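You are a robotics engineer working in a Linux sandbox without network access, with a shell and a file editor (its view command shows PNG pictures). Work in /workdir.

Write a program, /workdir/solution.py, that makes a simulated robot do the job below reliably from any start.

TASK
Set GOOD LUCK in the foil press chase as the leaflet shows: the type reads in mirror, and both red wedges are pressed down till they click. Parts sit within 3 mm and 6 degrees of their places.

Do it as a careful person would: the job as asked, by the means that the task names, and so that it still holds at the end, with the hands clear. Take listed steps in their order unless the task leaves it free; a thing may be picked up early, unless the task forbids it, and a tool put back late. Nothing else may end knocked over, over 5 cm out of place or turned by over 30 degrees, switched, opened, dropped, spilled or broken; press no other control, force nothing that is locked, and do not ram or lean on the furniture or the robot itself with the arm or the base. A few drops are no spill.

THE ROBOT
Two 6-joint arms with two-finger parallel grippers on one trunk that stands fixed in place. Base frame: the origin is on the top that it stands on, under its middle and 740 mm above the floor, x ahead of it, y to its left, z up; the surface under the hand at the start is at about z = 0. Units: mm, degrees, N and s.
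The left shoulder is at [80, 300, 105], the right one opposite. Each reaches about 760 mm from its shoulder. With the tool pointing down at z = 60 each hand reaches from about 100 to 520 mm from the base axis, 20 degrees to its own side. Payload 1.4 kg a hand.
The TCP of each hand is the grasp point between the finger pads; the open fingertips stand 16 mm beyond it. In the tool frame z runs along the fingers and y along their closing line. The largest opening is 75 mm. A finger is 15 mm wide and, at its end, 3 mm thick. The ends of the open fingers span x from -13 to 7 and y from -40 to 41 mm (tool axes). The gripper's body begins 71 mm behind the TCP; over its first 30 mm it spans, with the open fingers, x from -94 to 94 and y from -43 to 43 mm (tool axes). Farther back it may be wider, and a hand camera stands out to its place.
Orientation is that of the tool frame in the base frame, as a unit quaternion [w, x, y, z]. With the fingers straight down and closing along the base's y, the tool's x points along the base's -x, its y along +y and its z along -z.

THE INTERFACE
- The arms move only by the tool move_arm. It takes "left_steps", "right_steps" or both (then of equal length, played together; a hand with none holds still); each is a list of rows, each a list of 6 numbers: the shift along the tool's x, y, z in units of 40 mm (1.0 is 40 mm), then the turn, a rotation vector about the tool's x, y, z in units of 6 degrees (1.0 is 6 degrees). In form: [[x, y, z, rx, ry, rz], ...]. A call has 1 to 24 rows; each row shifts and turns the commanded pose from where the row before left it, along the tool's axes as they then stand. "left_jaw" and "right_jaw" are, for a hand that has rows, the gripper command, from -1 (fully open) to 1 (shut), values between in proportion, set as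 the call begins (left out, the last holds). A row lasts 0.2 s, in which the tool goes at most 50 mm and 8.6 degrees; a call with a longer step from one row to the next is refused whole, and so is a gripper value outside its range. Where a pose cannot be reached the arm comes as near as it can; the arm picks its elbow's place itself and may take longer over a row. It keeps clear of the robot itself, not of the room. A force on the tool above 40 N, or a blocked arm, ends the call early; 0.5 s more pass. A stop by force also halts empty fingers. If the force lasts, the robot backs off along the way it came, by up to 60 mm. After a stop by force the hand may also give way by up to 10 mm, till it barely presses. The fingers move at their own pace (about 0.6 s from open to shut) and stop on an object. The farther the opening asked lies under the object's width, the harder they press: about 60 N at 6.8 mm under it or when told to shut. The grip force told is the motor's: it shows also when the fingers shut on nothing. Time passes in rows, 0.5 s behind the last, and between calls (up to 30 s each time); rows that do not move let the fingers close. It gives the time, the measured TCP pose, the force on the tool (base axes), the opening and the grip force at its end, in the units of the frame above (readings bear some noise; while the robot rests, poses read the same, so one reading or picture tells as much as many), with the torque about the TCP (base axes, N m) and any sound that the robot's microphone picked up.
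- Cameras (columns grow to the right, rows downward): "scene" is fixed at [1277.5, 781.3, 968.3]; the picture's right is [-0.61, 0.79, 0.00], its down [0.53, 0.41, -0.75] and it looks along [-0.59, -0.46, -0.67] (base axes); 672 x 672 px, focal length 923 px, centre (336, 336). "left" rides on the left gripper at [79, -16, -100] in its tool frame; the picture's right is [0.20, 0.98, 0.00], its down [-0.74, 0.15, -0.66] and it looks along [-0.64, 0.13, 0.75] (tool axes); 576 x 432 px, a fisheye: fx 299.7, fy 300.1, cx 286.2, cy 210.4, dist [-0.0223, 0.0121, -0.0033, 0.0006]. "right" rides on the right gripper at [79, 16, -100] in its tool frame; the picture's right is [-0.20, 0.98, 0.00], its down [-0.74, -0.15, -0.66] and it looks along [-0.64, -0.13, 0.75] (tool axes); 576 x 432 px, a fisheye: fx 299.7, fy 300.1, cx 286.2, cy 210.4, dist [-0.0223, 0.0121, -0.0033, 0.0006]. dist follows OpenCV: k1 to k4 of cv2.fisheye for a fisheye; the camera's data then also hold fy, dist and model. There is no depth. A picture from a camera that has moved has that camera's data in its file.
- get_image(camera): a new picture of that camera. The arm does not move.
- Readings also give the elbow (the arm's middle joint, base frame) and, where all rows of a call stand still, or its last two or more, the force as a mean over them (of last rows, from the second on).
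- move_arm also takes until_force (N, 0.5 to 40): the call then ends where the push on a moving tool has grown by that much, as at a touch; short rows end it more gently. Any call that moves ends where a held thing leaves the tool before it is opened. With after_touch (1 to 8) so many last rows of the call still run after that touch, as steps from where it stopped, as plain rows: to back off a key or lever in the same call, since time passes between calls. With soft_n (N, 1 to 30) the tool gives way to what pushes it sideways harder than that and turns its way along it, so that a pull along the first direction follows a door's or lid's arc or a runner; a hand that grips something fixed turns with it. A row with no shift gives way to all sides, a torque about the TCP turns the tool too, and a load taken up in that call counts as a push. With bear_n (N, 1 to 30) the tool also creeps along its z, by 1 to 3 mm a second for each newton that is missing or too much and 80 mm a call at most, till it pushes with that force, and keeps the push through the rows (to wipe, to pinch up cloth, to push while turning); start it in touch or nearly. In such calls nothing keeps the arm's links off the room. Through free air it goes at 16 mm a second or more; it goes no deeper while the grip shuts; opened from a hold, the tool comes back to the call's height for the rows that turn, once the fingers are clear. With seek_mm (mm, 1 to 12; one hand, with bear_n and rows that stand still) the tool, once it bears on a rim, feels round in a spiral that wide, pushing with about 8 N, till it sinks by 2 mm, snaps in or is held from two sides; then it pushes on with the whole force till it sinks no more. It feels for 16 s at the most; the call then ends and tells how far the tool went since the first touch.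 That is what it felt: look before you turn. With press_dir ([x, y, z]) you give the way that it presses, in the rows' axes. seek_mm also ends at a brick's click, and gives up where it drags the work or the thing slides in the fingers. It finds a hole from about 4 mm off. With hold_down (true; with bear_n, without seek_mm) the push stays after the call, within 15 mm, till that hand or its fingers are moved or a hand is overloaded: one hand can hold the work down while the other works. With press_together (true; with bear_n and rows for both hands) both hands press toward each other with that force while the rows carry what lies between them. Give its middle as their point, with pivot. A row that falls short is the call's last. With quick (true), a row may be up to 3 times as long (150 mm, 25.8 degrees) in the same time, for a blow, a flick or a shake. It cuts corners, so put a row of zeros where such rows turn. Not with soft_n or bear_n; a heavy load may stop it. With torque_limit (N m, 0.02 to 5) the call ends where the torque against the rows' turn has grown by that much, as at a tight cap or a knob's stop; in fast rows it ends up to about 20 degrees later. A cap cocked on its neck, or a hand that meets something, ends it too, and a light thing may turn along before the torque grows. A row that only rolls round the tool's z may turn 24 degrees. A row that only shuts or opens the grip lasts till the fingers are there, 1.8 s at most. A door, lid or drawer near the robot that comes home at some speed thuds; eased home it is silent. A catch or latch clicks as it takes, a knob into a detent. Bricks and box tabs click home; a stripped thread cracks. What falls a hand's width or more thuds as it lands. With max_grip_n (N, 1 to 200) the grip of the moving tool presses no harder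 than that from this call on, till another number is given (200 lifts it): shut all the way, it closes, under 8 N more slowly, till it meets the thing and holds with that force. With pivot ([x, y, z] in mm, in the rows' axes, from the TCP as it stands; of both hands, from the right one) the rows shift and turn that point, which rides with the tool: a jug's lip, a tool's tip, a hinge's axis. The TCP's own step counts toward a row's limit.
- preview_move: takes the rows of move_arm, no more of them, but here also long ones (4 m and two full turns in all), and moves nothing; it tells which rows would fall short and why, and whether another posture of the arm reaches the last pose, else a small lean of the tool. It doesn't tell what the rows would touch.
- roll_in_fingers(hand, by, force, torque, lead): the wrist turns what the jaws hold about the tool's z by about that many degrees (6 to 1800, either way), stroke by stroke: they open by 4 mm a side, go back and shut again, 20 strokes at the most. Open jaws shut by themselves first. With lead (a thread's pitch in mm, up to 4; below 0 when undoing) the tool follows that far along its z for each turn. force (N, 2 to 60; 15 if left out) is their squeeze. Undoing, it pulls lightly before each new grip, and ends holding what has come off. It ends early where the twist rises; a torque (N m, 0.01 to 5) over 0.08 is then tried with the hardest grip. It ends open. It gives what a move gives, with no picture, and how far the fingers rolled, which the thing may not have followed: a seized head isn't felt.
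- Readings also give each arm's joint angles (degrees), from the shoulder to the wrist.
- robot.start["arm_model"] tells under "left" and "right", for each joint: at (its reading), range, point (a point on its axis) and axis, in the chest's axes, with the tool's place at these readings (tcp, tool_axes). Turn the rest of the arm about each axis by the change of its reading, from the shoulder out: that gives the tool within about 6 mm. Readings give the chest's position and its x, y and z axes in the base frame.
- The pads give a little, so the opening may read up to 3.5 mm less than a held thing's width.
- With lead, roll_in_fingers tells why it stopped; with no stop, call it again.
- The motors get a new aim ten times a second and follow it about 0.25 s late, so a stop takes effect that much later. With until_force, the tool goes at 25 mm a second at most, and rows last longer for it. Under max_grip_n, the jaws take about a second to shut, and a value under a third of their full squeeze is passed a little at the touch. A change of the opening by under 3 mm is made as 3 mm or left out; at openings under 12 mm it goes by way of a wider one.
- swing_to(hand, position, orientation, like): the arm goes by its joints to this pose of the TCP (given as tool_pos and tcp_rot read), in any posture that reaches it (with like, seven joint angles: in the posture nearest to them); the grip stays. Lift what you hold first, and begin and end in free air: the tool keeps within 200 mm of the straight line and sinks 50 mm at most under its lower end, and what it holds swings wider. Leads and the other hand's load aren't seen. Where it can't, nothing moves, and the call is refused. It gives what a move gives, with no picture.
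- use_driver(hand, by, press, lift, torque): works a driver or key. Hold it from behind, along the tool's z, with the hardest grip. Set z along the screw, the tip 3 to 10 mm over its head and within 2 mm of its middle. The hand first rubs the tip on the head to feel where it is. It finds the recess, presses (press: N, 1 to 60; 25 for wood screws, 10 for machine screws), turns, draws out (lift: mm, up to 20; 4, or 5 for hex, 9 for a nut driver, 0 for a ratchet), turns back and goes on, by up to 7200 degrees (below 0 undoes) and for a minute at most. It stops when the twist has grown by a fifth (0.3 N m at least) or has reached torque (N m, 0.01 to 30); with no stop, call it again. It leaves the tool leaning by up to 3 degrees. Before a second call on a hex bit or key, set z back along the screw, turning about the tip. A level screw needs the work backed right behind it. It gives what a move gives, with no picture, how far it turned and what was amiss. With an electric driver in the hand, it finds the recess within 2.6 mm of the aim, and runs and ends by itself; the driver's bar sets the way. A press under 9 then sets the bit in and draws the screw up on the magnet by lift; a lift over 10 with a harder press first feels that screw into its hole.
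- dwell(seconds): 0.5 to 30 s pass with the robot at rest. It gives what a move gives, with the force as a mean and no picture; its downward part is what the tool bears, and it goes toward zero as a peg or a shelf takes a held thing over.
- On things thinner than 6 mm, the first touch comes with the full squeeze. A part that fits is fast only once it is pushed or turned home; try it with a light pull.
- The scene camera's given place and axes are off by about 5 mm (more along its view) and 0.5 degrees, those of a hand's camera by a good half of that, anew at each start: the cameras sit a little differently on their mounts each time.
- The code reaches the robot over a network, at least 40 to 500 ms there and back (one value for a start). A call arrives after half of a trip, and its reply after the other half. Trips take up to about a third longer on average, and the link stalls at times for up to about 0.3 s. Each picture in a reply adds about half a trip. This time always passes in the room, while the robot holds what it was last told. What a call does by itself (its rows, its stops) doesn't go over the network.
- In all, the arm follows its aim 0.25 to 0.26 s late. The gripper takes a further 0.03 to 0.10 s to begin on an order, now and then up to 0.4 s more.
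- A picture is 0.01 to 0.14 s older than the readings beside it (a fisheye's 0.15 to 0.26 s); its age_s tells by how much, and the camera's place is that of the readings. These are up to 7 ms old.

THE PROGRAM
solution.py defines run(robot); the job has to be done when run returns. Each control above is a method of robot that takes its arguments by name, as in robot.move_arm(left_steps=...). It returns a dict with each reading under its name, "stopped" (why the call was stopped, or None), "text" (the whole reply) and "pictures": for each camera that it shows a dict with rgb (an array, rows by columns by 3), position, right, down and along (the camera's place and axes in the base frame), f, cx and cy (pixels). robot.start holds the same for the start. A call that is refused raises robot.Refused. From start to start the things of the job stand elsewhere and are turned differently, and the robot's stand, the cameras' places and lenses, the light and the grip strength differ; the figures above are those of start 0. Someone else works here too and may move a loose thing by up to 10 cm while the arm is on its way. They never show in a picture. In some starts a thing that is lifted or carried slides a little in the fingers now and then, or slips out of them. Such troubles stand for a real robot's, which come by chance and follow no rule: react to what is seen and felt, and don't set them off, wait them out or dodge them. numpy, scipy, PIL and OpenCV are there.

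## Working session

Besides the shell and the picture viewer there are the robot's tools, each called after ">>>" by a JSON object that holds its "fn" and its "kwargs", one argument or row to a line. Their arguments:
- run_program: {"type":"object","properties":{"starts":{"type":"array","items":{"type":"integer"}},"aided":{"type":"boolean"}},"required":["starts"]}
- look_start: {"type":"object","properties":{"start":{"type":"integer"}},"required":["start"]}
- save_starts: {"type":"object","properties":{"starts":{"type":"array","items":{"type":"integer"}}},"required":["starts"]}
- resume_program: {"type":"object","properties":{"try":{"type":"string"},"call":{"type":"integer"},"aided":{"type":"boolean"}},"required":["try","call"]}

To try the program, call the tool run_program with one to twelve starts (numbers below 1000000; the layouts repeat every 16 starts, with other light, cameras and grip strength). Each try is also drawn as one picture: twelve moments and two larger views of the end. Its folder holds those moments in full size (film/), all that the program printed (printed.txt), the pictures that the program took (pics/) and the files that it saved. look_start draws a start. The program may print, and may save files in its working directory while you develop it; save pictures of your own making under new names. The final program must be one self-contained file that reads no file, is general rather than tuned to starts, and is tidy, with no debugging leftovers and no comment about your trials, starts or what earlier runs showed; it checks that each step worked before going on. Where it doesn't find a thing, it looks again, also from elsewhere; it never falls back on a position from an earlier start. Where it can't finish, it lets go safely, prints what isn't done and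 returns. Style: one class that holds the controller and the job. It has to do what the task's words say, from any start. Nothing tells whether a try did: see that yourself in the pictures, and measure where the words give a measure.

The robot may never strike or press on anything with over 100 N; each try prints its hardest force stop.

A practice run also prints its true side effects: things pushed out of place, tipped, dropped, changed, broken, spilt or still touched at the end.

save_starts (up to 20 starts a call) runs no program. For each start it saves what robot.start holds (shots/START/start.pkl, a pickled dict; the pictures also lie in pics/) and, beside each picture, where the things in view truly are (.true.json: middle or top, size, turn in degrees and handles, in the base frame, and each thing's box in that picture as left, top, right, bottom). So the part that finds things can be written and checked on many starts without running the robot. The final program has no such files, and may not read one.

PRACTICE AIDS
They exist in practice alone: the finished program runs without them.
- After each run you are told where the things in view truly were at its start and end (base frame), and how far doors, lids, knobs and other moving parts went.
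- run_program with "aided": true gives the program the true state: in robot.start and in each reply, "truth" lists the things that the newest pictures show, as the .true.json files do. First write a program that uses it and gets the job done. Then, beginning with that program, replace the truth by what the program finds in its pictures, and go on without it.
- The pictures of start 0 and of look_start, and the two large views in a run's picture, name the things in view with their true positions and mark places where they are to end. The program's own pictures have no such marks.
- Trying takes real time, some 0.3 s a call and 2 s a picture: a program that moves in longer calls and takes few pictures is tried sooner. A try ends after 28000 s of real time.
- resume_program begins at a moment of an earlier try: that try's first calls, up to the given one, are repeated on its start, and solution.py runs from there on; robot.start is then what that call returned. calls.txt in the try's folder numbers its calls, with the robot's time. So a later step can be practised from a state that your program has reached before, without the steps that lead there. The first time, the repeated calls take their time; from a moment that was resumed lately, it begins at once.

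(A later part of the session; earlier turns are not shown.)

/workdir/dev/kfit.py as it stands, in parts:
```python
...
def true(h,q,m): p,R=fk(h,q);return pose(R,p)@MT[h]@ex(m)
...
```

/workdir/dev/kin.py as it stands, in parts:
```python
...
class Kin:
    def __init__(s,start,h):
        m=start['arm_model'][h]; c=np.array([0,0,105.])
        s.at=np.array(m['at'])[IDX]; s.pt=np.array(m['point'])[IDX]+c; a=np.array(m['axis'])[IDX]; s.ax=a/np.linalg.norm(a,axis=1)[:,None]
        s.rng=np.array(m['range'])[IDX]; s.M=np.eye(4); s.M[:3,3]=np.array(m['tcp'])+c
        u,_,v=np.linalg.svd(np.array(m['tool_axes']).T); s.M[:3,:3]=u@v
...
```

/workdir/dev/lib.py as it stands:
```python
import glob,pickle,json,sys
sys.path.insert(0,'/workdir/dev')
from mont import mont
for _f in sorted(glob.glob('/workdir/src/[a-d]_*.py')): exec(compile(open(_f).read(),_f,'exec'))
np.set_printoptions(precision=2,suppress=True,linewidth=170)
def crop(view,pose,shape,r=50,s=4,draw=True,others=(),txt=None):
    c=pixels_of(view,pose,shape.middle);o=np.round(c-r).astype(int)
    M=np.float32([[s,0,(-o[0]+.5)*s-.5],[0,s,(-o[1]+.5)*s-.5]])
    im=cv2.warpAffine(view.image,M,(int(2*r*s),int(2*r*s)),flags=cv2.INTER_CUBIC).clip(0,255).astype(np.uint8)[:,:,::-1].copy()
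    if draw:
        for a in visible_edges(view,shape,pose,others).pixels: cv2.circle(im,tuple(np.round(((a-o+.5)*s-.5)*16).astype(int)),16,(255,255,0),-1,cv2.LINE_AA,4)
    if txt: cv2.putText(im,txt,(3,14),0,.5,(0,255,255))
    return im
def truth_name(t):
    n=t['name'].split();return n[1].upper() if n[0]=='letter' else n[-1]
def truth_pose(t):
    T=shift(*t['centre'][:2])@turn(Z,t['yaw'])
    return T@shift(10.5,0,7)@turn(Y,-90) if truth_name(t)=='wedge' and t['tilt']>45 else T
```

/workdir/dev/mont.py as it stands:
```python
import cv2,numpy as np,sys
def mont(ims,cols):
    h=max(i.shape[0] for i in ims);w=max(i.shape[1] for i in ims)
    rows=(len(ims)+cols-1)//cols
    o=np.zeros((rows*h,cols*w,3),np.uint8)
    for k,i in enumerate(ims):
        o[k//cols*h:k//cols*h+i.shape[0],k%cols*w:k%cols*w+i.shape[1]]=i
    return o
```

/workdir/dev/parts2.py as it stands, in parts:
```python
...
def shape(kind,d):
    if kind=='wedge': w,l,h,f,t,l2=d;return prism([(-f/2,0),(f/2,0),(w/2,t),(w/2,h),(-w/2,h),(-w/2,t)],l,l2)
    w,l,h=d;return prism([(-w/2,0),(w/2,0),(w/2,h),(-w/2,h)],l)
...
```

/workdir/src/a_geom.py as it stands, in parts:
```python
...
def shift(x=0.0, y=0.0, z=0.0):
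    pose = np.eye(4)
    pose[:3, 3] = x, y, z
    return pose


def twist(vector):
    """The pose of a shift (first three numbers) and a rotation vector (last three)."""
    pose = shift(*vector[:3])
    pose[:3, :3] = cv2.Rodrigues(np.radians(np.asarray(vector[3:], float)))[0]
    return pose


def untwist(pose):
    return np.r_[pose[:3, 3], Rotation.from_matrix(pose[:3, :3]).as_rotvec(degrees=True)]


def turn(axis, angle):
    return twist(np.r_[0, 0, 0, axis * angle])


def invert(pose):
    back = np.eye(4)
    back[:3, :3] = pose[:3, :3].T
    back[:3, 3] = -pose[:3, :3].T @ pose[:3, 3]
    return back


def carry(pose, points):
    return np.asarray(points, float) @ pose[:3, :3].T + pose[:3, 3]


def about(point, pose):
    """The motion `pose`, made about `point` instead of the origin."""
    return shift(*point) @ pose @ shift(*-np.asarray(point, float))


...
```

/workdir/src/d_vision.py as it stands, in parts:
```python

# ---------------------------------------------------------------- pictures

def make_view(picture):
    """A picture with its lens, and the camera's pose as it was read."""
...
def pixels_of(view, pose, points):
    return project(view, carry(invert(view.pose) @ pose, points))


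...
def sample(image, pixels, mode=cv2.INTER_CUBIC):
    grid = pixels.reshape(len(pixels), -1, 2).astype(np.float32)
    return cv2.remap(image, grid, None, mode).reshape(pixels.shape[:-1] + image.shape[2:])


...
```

View /workdir/dev/m0.png

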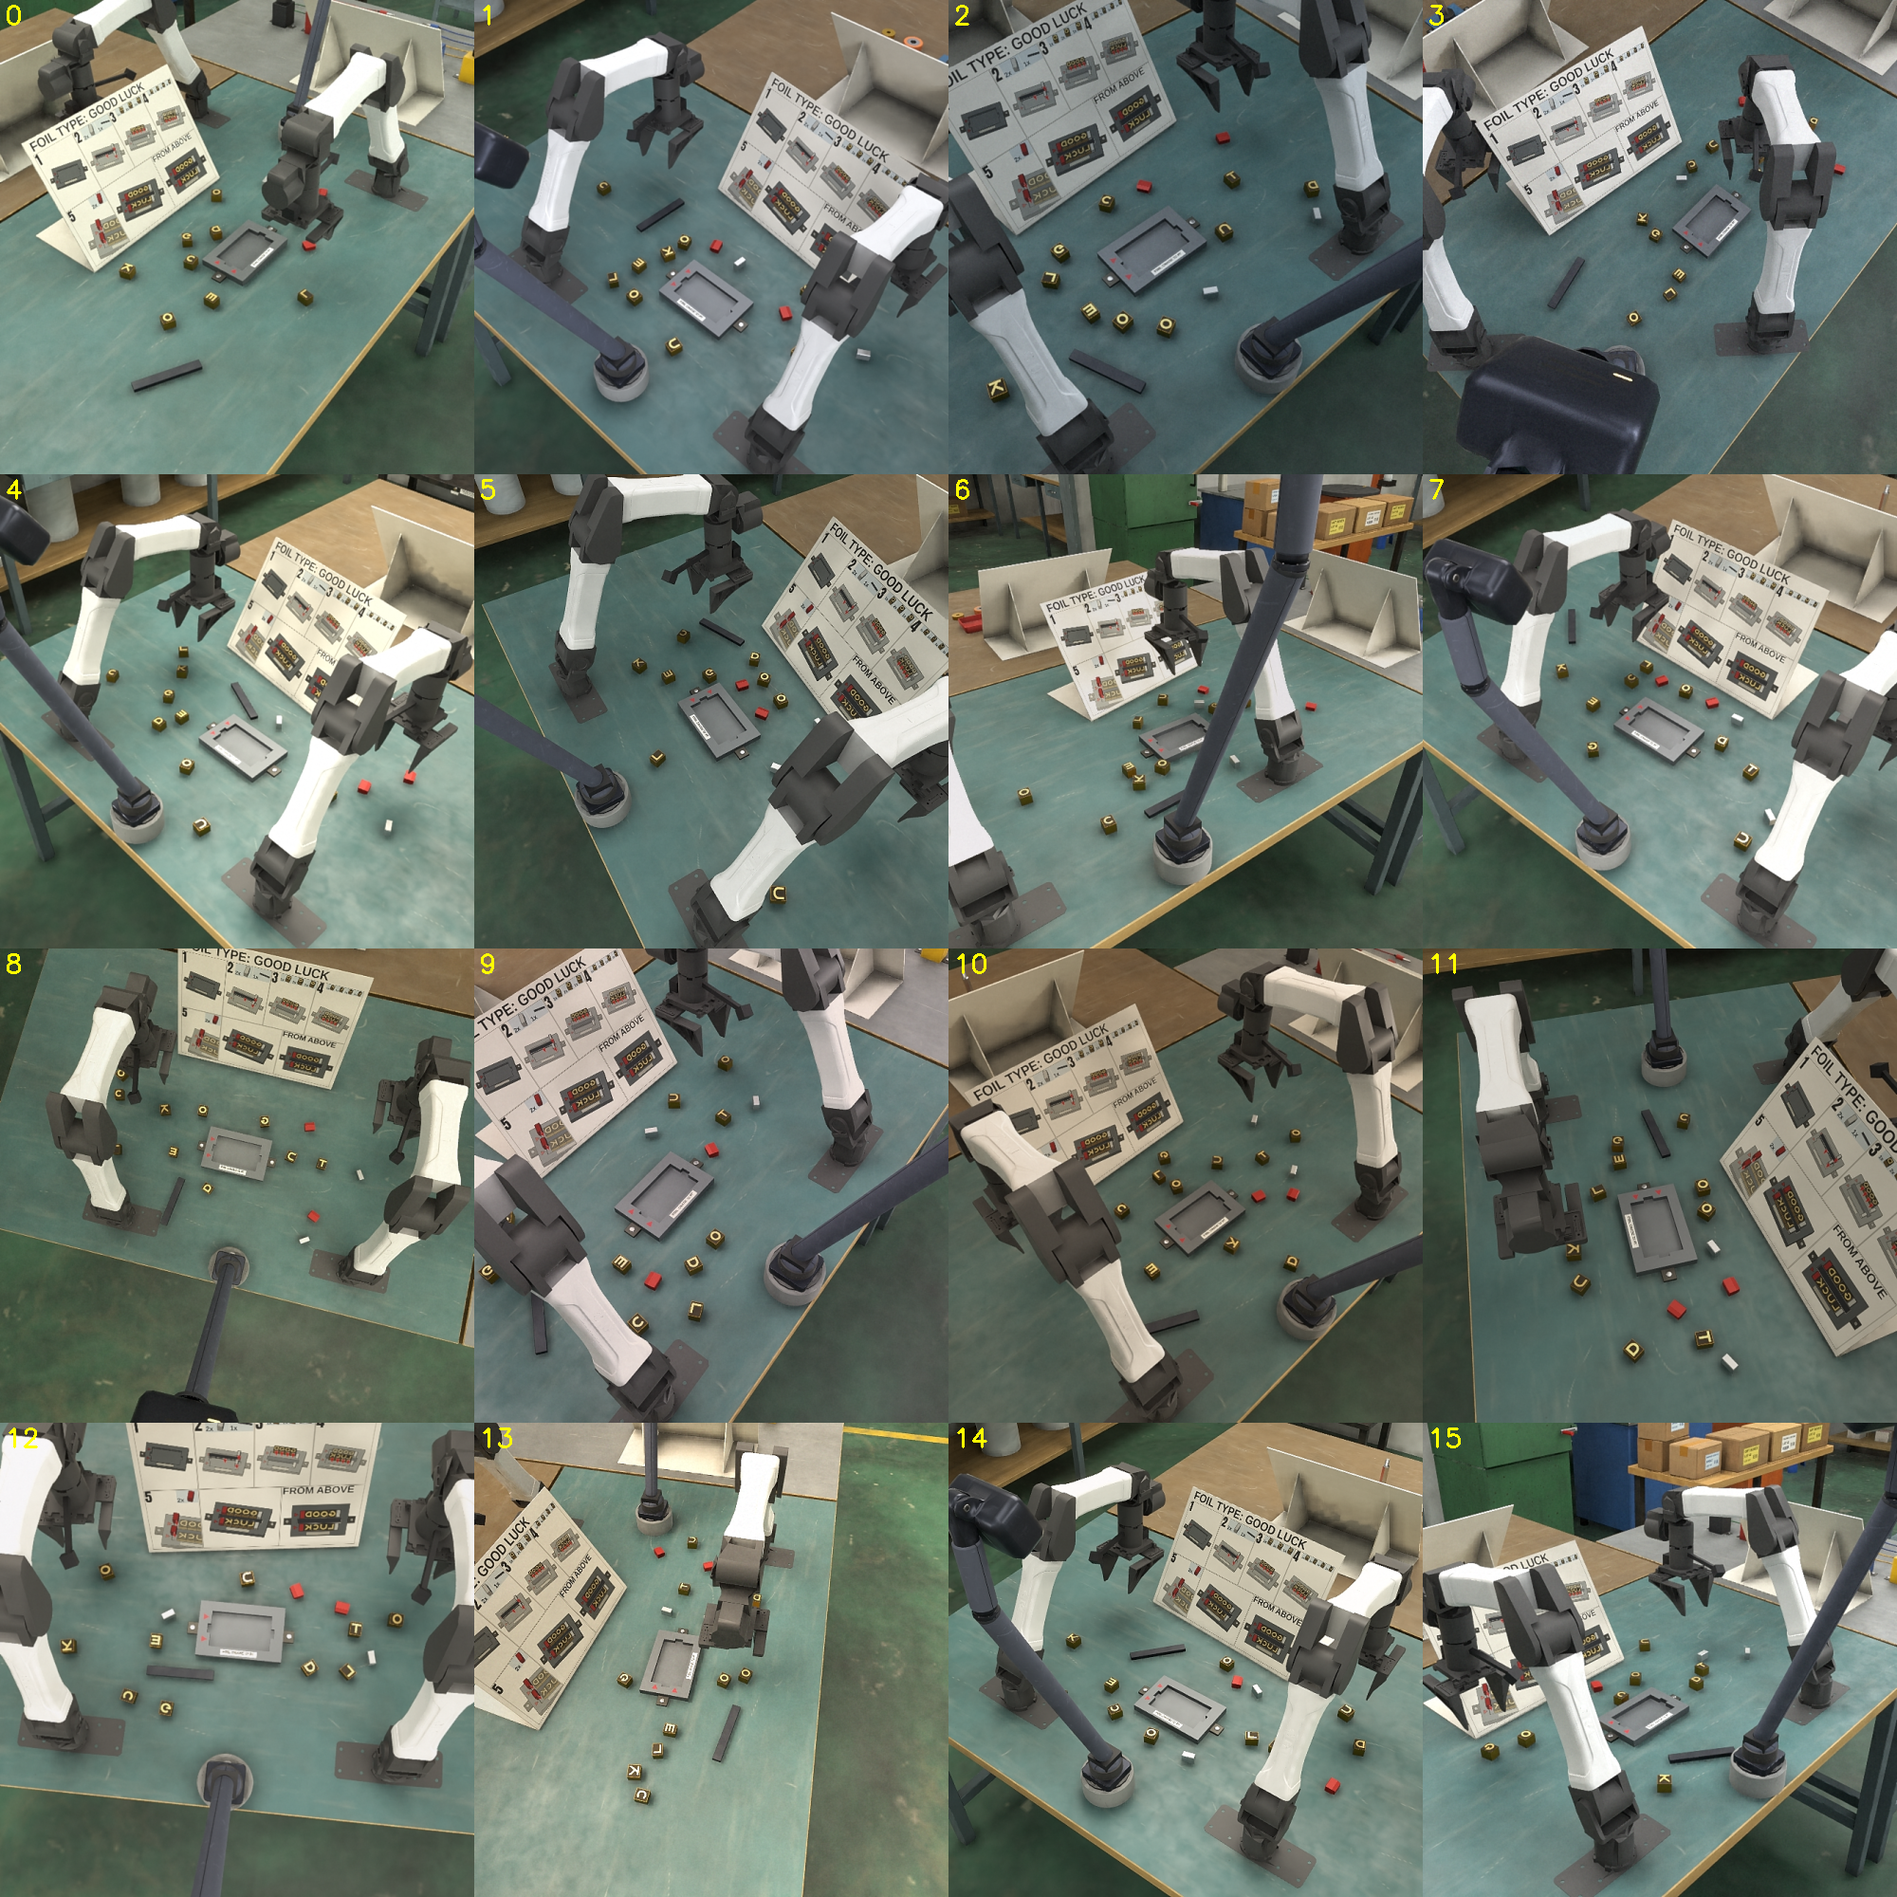

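```bash
cd /workdir && python - <<'EOF'
import sys;sys.path.insert(0,'dev')
from lib import *
ims=[]
for n in (0,2,4,6,10,12):
    S=pickle.load(open(f'shots/{n}/start.pkl','rb'));v=make_view(S['pictures']['scene'])
    g=np.stack(np.meshgrid(np.arange(100,450,10),np.arange(-250,250,10),[0]),-1).reshape(-1,3)
    px=pixels_of(v,np.eye(4),g);ok=sample(v.clear,px[None],cv2.INTER_NEAREST)[0]>0
    L=np.log(cv2.GaussianBlur(v.image,(0,0),.8)+12);F=np.stack([L[...,0]-L[...,1],L[...,2]-L[...,1],L.mean(2)],-1)
    med=np.median(sample(F,px[ok][None])[0],0);print(n,med)
    D=F-med
    ims.append(np.clip(128+D[...,0]*300,0,255).astype(np.uint8)[...,None].repeat(3,2))
cv2.imwrite('dev/m0.png',mont(ims,3))
print(S.keys(),S['arm_model'].keys() if 'arm_model' in S else '')
# leaflet texture
ims=[]
for n in (2,0):
    S=pickle.load(open(f'shots/{n}/start.pkl','rb'));v=make_view(S['pictures']['scene'])
    t=[t for t in json.load(open(f'shots/{n}/pics/000_scene.true.json'))['things'] if t['name']=='leaflet'][0]
    T=shift(*t['centre'][:2])@turn(Z,t['yaw'])@shift(0,-96.5,0)@turn(X,63)
    g=np.stack(np.meshgrid(np.arange(-240,240,.6),np.arange(320,-30,-.6),[0]),-1)[:,:,0]
    ims.append(sample(v.image,pixels_of(v,T,g.reshape(-1,3)).reshape(g.shape[:2]+(2,))).clip(0,255).astype(np.uint8)[...,::-1].copy())
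cv2.imwrite('dev/m1.png',mont(ims,2))
EOF
```

```text
0 [-0.04 -0.08  4.84]
2 [-0.24  0.03  4.61]
4 [-0.14 -0.08  5.15]
6 [-0.18 -0.06  4.92]
10 [-0.13 -0.11  4.61]
12 [-0.15 -0.07  4.91]
dict_keys(['stopped', 'text', 'clock', 'left_tool_pos', 'left_tcp_rot', 'left_wrist_force', 'left_wrist_torque', 'left_opening', 'left_gripper_force', 'left_joint angles', 'left_elbow', 'right_tool_pos', 'right_tcp_rot', 'right_wrist_force', 'right_wrist_torque', 'right_opening', 'right_gripper_force', 'right_joint angles', 'right_elbow', 'chest position', 'chest axes', 'pictures', 'arm_model']) dict_keys(['left', 'right'])
```

View /workdir/dev/m0.png

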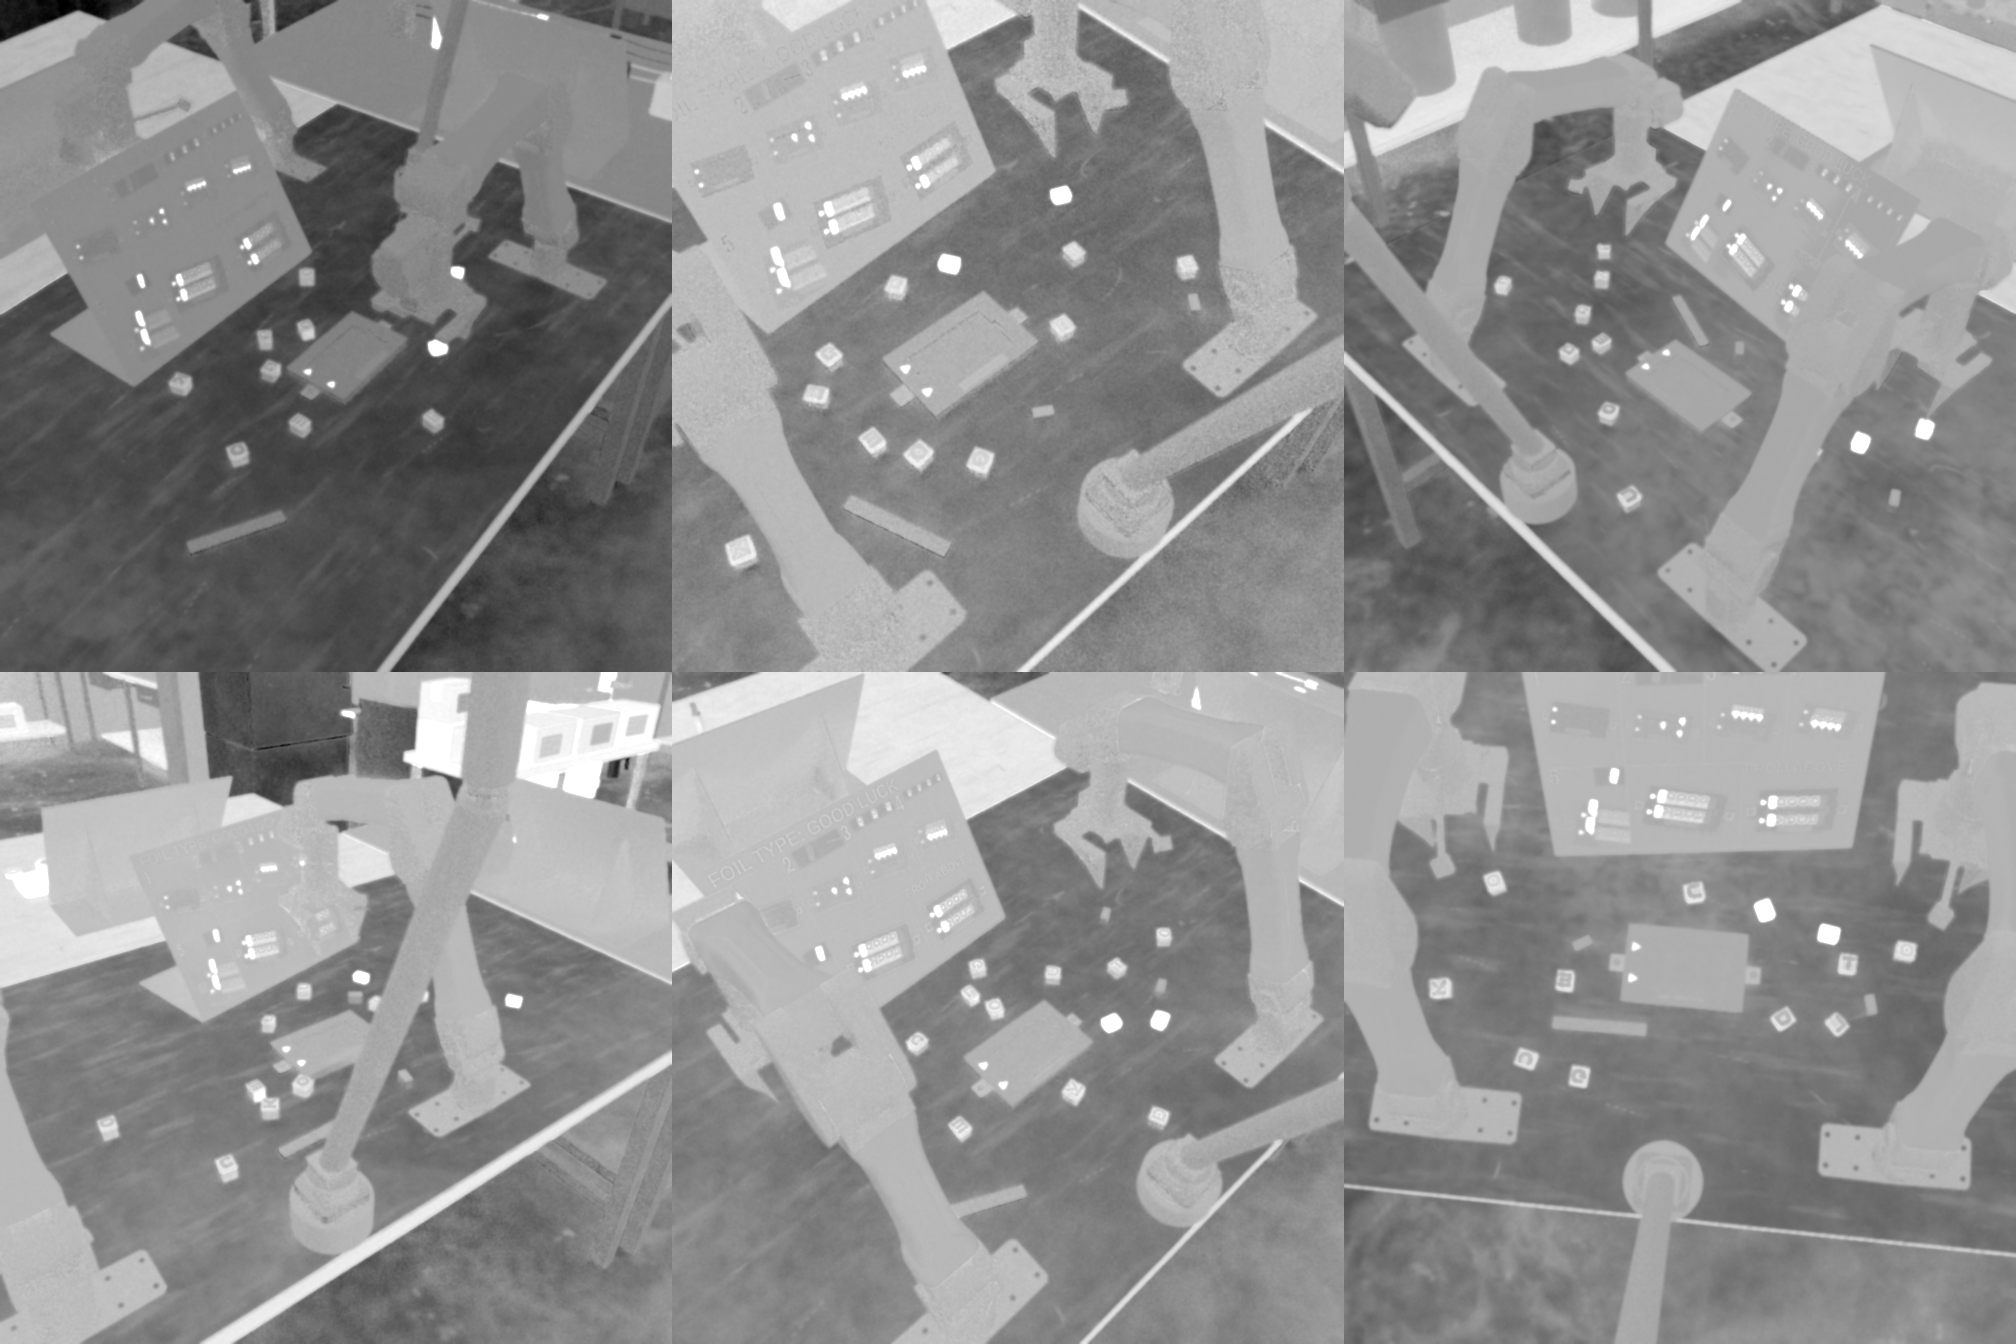

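View /workdir/dev/m1.png

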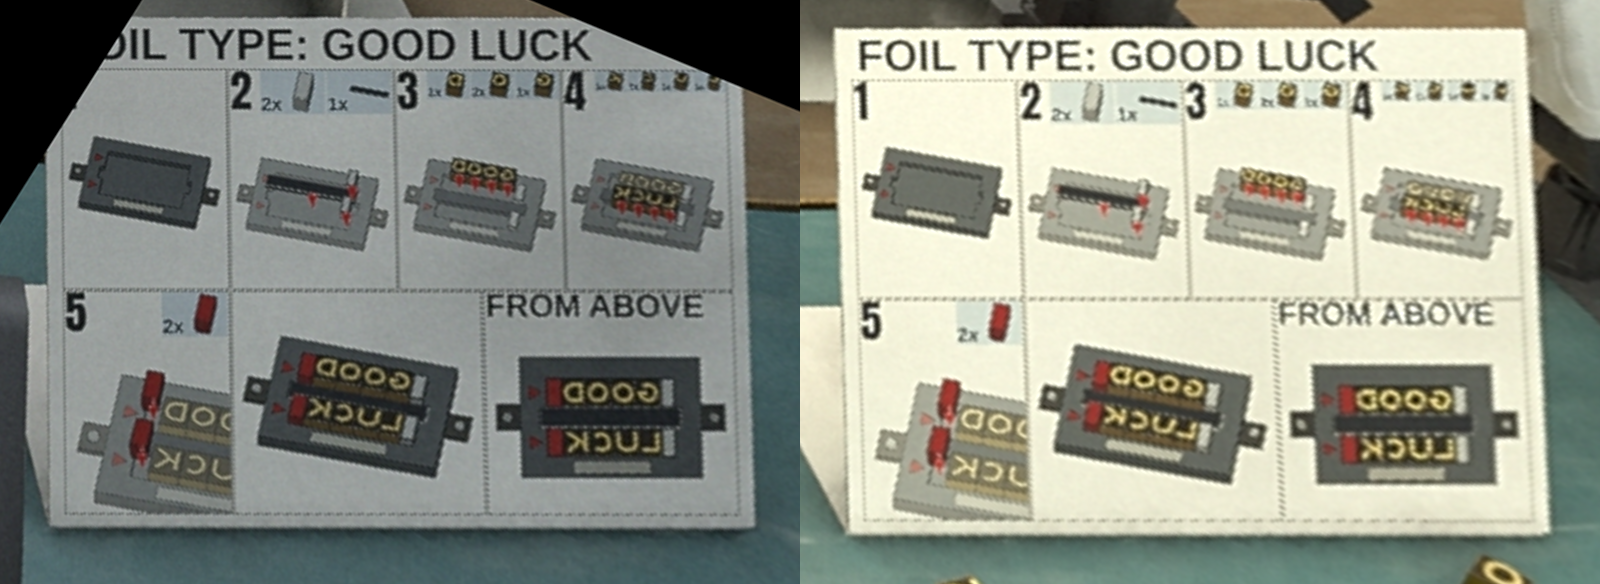

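```bash
cd /workdir && python - <<'EOF'
import sys;sys.path.insert(0,'dev')
from lib import *
ims=[]
for n in (12,8,4,14):
    S=pickle.load(open(f'shots/{n}/start.pkl','rb'));v=make_view(S['pictures']['scene'])
    yy,xx=np.meshgrid(np.arange(450,-450,-.6),np.arange(160,-70,-.6));g=np.stack([xx,yy,0*xx+3],-1)
    im=sample(v.image,pixels_of(v,np.eye(4),g.reshape(-1,3)).reshape(g.shape[:2]+(2,))).clip(0,255).astype(np.uint8)[...,::-1].copy()
    for x in (0,50,100):
        for y in range(-400,401,50): cv2.drawMarker(im,(int((450-y)/.6),int((160-x)/.6)),(0,255,255) if y%100==0 else (255,255,0),0,8)
    ims.append(im)
cv2.imwrite('dev/m0.png',mont(ims,1))
EOF
```

```text
(no output)
```

View /workdir/dev/m0.png

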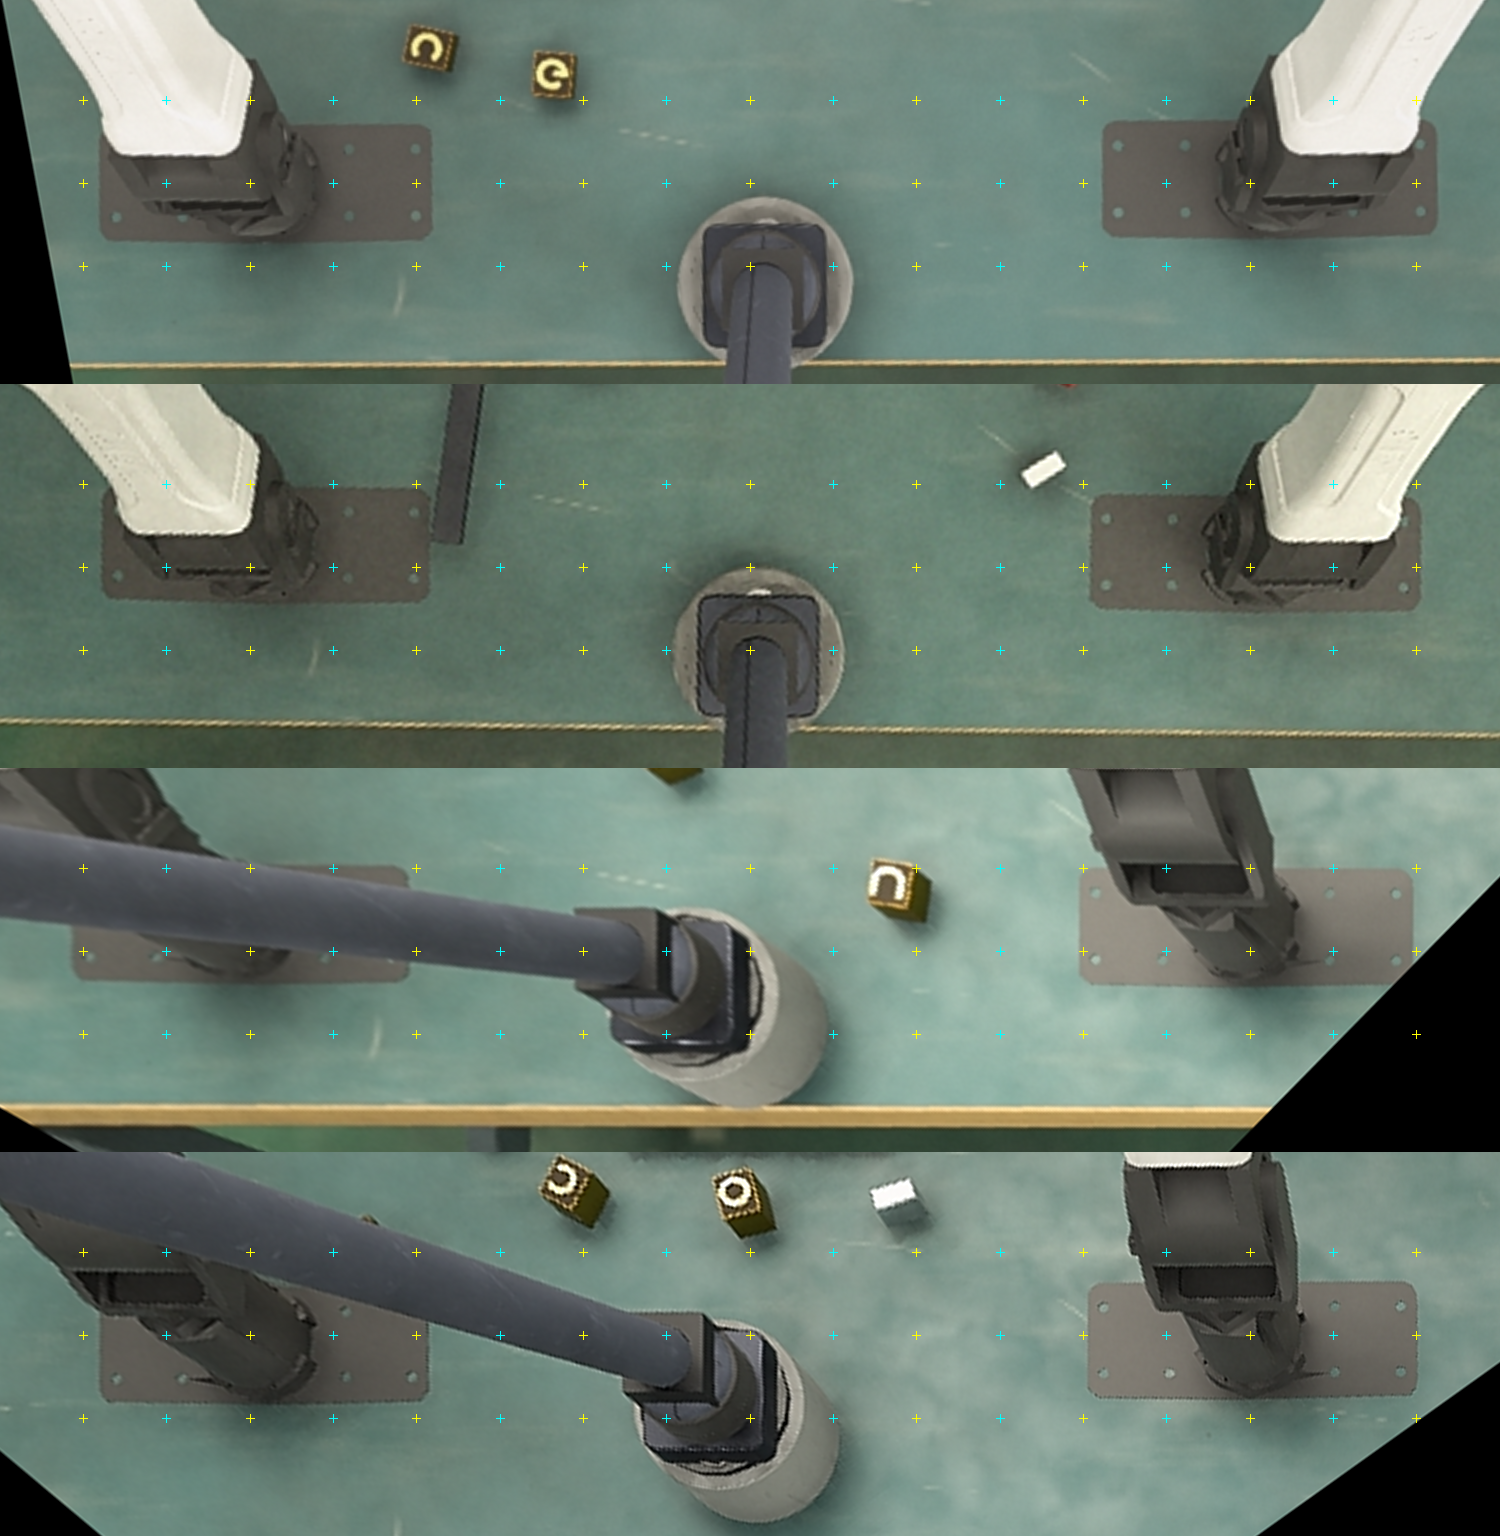

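```bash
cd /workdir && cat > src/b_arm.py <<'EOF'
# ---------------------------------------------------------------- arms

SIDE = {"left": 1, "right": -1}
ROOT = {hand: np.array([60.0, 300 * side, 0]) for hand, side in SIDE.items()}
LOWEST = np.array([-148, -88, 2, -88, 2, -118])
HIGHEST = np.array([173, 118, 175, 88, 178, 118])
UPPER_ARM, FOREARM, WRIST, HAND = 264.0, (245.0, 0, 60.0), 74.0, (44.0, 0, 166.25)
DOWN = np.diag([-1.0, 1, -1, 1])
TIP = 15.3                               # the fingertips' distance beyond the TCP
WIDEST = 75.0


def arm_frames(hand, joints):
    """The frames of the upper arm, the forearm, the wrist and the tool."""
    side = SIDE[hand]
    upper = shift(*ROOT[hand]) @ turn(Z, -side * joints[0]) @ shift(20, 0, 105) @ turn(Y, joints[1])
    fore = upper @ shift(z=UPPER_ARM) @ turn(Y, joints[2] - 90)
    wrist = fore @ shift(*FOREARM) @ turn(Y, joints[3] - 90)
    tool = wrist @ shift(z=-WRIST) @ turn(X, side * (joints[4] - 90)) @ turn(Z, side * joints[5]) @ DOWN
    return upper, fore, wrist, tool @ shift(*HAND)


def solve(hand, poses):
    """The joint angles for one pose or many, whatever their limits; NaN where the arm is too short."""
    side, axes = SIDE[hand], poses[..., :3, :3] * [-1, 1, -1]
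    x, y, z = np.moveaxis(poses[..., :3, 3] - poses[..., :3, :3] @ HAND - ROOT[hand] - 105 * Z, -1, 0)
    swing = np.arctan2(y, x)
    cos, sin = np.cos(swing)[..., None], np.sin(swing)[..., None]
    outward, sideways = cos * axes[..., 0, :] + sin * axes[..., 1, :], cos * axes[..., 1, :] - sin * axes[..., 0, :]
    pitch = np.arctan2(outward[..., 2], axes[..., 2, 2])
    out, up = np.hypot(x, y) - 20 + WRIST * np.sin(pitch), z + WRIST * np.cos(pitch)
    fore = np.linalg.norm(FOREARM)
    with np.errstate(invalid="ignore"):
        bend = np.arccos((out ** 2 + up ** 2 - UPPER_ARM ** 2 - fore ** 2) / (2 * UPPER_ARM * fore))
    shoulder = np.arctan2(out, up) - np.arctan2(fore * np.sin(bend), UPPER_ARM + fore * np.cos(bend))
    elbow = bend + np.arctan2(FOREARM[2], FOREARM[0])
    return np.degrees(np.stack([-side * swing, shoulder, elbow, pitch - shoulder - elbow + np.pi,
                                np.pi / 2 - side * np.arcsin(sideways[..., 2].clip(-1, 1)),
                                side * np.arctan2(sideways[..., 0], sideways[..., 1])], -1))


def leeway(joints):
    """How far the joints are from their limits, the stretched elbow among them."""
    room = np.minimum(joints - LOWEST, HIGHEST - joints).min(-1)
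    return np.nan_to_num(np.minimum(room, (joints[..., 2] - 14) / 2), nan=-99)


# What the readings leave out, and its likely size: the joints' offsets, their play, the base's
# shift and tilt, and the give of four joints under the arm's weight.
ERROR_SIZES = np.r_[1, 1, 1, 2.5, 2.5, 3, [0.12] * 6, 15, 15, 10, 0.8, 0.8, 0.3, 0.5, 0.5, 1.5, 1]
PLAY, BASE, GIVE = slice(6, 12), slice(12, 18), slice(18, 22)


def joint_errors(joints, errors):
    slants = np.stack([joints[..., 1], joints[..., 1:3].sum(-1), joints[..., 1:4].sum(-1), joints[..., 4] - 90], -1)
    give = np.zeros(joints.shape)
    give[..., 1:5] = errors[GIVE] * np.sin(np.radians(slants))
    return errors[:6] + errors[PLAY] + give


def base_error(hand, errors):
    return about(ROOT[hand], twist(errors[BASE]))


def true_frames(hand, joints, errors):
    return base_error(hand, errors) @ np.array(arm_frames(hand, joints + joint_errors(joints, errors)))


def joints_to_read(hand, poses, errors):
    """What the joints have to read for the tool to be truly at the poses."""
    joints = solve(hand, invert(base_error(hand, errors)) @ poses)
    return joints - joint_errors(joints - errors[:6], errors)


# Balls (x, y, z, radius) that cover the upper arm, the forearm, the wrist and the gripper's body.
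LINK_BALLS = ([(0, 0, z, 44) for z in (70, 120, 170, 220)],
              [(0, 0, 0, 50), (20, 0, 45, 50)] + [(x, 0, 60, 42) for x in (75, 120, 165, 205)],
              [(0, 0, 0, 48), (40, 0, -35, 42), (0, 0, -74, 46), (55, 0, -74, 45)],
              [(x, y, -71, 16) for x in (-93, -70, -47, -24, -3) for y in (-32, 0, 32)]
              + [(-44, 0, -100, 38), (-44, 0, -130, 38)])
# A finger's rim: tool x and z, and how far its inner and outer faces lie behind the pad.
FINGER_RIM = np.array([(6, -45, 2, 22), (6, -26, 1.5, 14), (6, -11.6, 1.1, 7.6), (6, -3, 0.7, 6.2), (6, 6, 0.4, 4.6),
                       (6, TIP, 0, 2.9), (-0.8, TIP, 0, 2.9), (-7.5, TIP, 0, 2.9), (-12, 9.5, 0.2, 3.9),
                       (-16.5, 3.5, 0.5, 5), (-22, -3, 0.7, 6.2), (-31, -11.6, 1.1, 7.6), (-41, -21, 1.5, 12),
                       (-51, -28, 1.7, 15), (-62, -35, 2, 18), (-81, -44, 2, 22), (-103, -49, 2, 22)])


def hand_balls(hand, opening):
    """Balls that cover the gripper with its fingers and its camera, in the tool's frame."""
    side = SIDE[hand]
    camera = [(30, -6 * side, -88, 14), (58, -11 * side, -98, 14), (90, -24 * side, -107, 20), (90, -8 * side, -107, 20)]
    fingers = [(x, way * (opening / 2 + y), z, 0) for x, z, *faces in FINGER_RIM for y in faces for way in (1, -1)]
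    return np.array(LINK_BALLS[3] + camera + fingers, float)


def carry_balls(pose, balls):
    balls = np.asarray(balls, float)
    return np.c_[carry(pose, balls[:, :3]), balls[:, 3]]


def arm_balls(frames, tool_balls):
    return np.concatenate([carry_balls(*link) for link in zip(frames, LINK_BALLS[:3] + (tool_balls,))])


EOF
sed -i '/^TIP = 15.3/d' src/c_shapes.py
python - <<'EOF'
import sys;sys.path.insert(0,'dev')
from lib import *
def rd(S,h):
    w,x,y,z=S[h+'_tcp_rot'];T=shift(*S[h+'_tool_pos']);T[:3,:3]=Rotation.from_quat([x,y,z,w]).as_matrix();return T
for h in SIDE:
  for n in range(0,16,2):
    S=pickle.load(open(f'shots/{n}/start.pkl','rb'));v=make_view(S['pictures'][h])
    q=np.array(S[h+'_joint angles'])[[0,1,3,4,5,6]]
    print(h,n,untwist(invert(rd(S,h))@v.pose),solve(h,rd(S,h))-q,v.focal,v.centre,rd(S,h)[:3,3])
print(S['arm_model']['left'])
PA,CH=pickle.load(open('dev/kdata.pkl','rb'))
from scipy.optimize import least_squares
MT={'left':twist([78.8,-16.45,-99.95,-34.3,-27.97,74.73]),'right':twist([78.8,16.45,-99.95,-29.5,-36.3,96.82])}
sd=np.r_[ERROR_SIZES,2,2,4,.2,.2,.2];sd[PLAY]=1e-6;N=len(sd)
def cam(h,q,v):
    w=(v[4:4+N] if h=='left' else v[4+N:])*sd;return true_frames(h,q,w[:22])[3]@MT[h]@twist(w[22:])
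def f(v,full=False):
    Tc=shift(v[0],v[1])@turn(Z,v[2]);a=[];b=[]
    for h,q,g,T in CH:
        T=T.copy();T[:3,3]*=v[3];a.append(untwist(invert(Tc)@cam(h,q,v)@T))
    for h,q,g,d,p,*_ in PA:
        C=cam(h,q,v);r=p-C[:3,3];b.append(C[:3,:3]@d*np.linalg.norm(r)-r)
    if full: return np.array(a),np.array(b)
    return np.r_[(np.array(a)*[1,1,1,3,3,3]).ravel(),np.ravel(b),v[4:]]
r=least_squares(f,np.r_[297,-8,-89.5,1,np.zeros(2*N)],loss='soft_l1',f_scale=2);a,b=f(r.x,True)
print(r.cost,r.x[:4]);print(r.x[4:].reshape(2,N)*sd);print(a.std(0),b.std(0))
W=r.x[4:].reshape(2,N)*sd;pickle.dump(W,open('dev/W12.pkl','wb'))
for h,w in zip(SIDE,W):
    for q in ([0,26,75,80,90,0],[50,26,75,80,90,0],[30,40,110,30,90,0]):
        q=np.array(q,float);print(h,true_frames(h,q,w[:22])[3][:3,3]-arm_frames(h,q)[3][:3,3])
EOF
```

```text
left 0 [  79.12  -16.5  -100.15  -34.29  -27.98   74.74] [ 0.05 -0.06  0.1  -0.08  0.08 -0.05] [299.7 300.1] [285.7 209.9] [397.4 297.3 113.8]
left 2 [ 78.44 -15.75 -99.9  -34.51 -28.01  74.71] [-0.01 -0.07  0.09 -0.01 -0.03  0.  ] [299.7 300.1] [285.7 209.9] [398.4 297.3 113.8]
left 4 [ 78.22 -15.7  -99.84 -34.45 -27.99  74.69] [ 0.03  0.05  0.01 -0.   -0.04 -0.07] [299.7 300.1] [285.7 209.9] [397.5 297.1 112.8]
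left 6 [  78.08  -16.76 -100.07  -34.42  -27.96   74.62] [-0.07 -0.    0.02 -0.   -0.05 -0.09] [299.7 300.1] [285.7 209.9] [398.7 296.9 112.8]
left 8 [  78.93  -16.5  -100.12  -34.18  -27.92   74.74] [ 0.02 -0.08  0.11 -0.15 -0.04  0.02] [299.7 300.1] [285.7 209.9] [396.4 297.2 113.6]
left 10 [ 78.91 -17.   -99.62 -34.46 -27.81  74.68] [-0.05 -0.06  0.09 -0.07 -0.04 -0.05] [299.7 300.1] [285.7 209.9] [397.  297.  113.6]
left 12 [  79.09  -16.86 -100.14  -34.35  -27.96   74.73] [ 0.03 -0.    0.01  0.03 -0.05  0.01] [299.7 300.1] [285.7 209.9] [398.2 296.2 111.5]
left 14 [ 77.81 -16.3  -99.73 -34.24 -27.84  74.65] [-0.05 -0.08  0.13 -0.1  -0.02 -0.05] [299.7 300.1] [285.7 209.9] [397.8 297.3 113.7]
right 0 [ 78.23  15.81 -99.96 -29.51 -36.36  96.83] [ 0.04  0.04 -0.03  0.09 -0.05  0.04] [299.7 300.1] [285.7 209.9] [ 397.6 -296.7  121.1]
right 2 [ 79.1   15.86 -99.81 -29.65 -36.35  96.79] [ 0.    0.05  0.02  0.04 -0.04 -0.01] [299.7 300.1] [285.7 209.9] [ 398.1 -296.7  119.2]
right 4 [ 79.6   16.16 -99.89 -29.56 -36.38  96.79] [-0.01  0.03 -0.07  0.06 -0.04 -0.03] [299.7 300.1] [285.7 209.9] [ 397.6 -296.8  119.5]
right 6 [ 79.02  16.9  -99.41 -29.53 -36.43  96.7 ] [-0.05  0.01 -0.1   0.11 -0.04  0.04] [299.7 300.1] [285.7 209.9] [ 397.4 -297.   121.1]
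right 8 [  77.87   16.05 -100.33  -29.39  -36.28   96.82] [ 0.02 -0.04  0.04  0.01 -0.03  0.04] [299.7 300.1] [285.7 209.9] [ 397.7 -297.4  120.7]
right 10 [ 77.9   16.56 -99.81 -29.58 -36.26  96.83] [-0.06  0.   -0.02  0.04 -0.05 -0.08] [299.7 300.1] [285.7 209.9] [ 397.8 -296.8  120.6]
right 12 [ 79.18  16.76 -99.2  -29.44 -36.25  96.85] [-0.04  0.05  0.08 -0.01 -0.04  0.04] [299.7 300.1] [285.7 209.9] [ 397.6 -297.   120.5]
right 14 [ 79.32  16.5  -99.61 -29.43 -36.24  96.76] [-0.01 -0.04 -0.02  0.04 -0.04 -0.01] [299.7 300.1] [285.7 209.9] [ 397.2 -296.7  123. ]
{'at': [0.37, 25.8, 0.0, 75.65, 79.77, 89.88, 0.38], 'range': [[-148.0, 173.0], [-88.0, 118.0], [0.0, 0.0], [2.0, 175.0], [-88.0, 88.0], [2.0, 178.0], [-118.0, 118.0]], 'point': [[60.0, 300.0, -40.9], [80.0, 299.8, 0.0], [80.0, 299.8, 0.0], [194.9, 299.1, 237.7], [446.9, 297.5, 247.9], [484.9, 297.3, 173.0], [444.6, 297.5, 138.6]], 'axis': [[0.0, 0.0, -1.0], [0.0064, 1.0, 0.0], [0.0, 0.0, 0.0], [0.0064, 1.0, 0.0], [0.0064, 1.0, 0.0], [0.9998, -0.0064, -0.0214], [0.0214, 0.002, 0.9998]], 'slides': [False, False, False, False, False, False, False], 'tcp': [397.8, 297.2, 8.6], 'tool_axes': [[-0.9998, -0.0003, 0.0214], [-0.0003, 1.0, -0.002], [-0.0214, -0.002, -0.9998]]}
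112.36945546692718 [284.88   0.46 -90.02   1.  ]
[[ 0.53  0.52  0.25  3.17  1.99  3.97  0.   -0.   -0.    0.   -0.    0.   16.82  2.16 -4.18 -0.26 -1.37 -0.05  0.32  0.13  1.59 -0.68  0.88 -2.16 -1.65 -0.04 -0.01
  -0.05]
 [ 0.41  0.52  0.44 -0.58  1.21  2.87  0.   -0.   -0.    0.   -0.    0.    0.56 -1.27  1.75  0.14 -0.69  0.04  0.17 -0.04  1.58 -0.65  0.51  4.15  5.08  0.08  0.02
   0.02]]
[0.61 0.69 0.42 0.19 0.17 0.2 ] [0.63 0.59 0.41]
left [-0.3   2.13  1.73]
left [ 4.41 13.3   0.07]
left [ 3.57 10.48  1.32]
right [ 0.25 -0.17  0.61]
right [-1.16  0.14 -0.25]
right [-1.26 -1.5   0.8 ]
```

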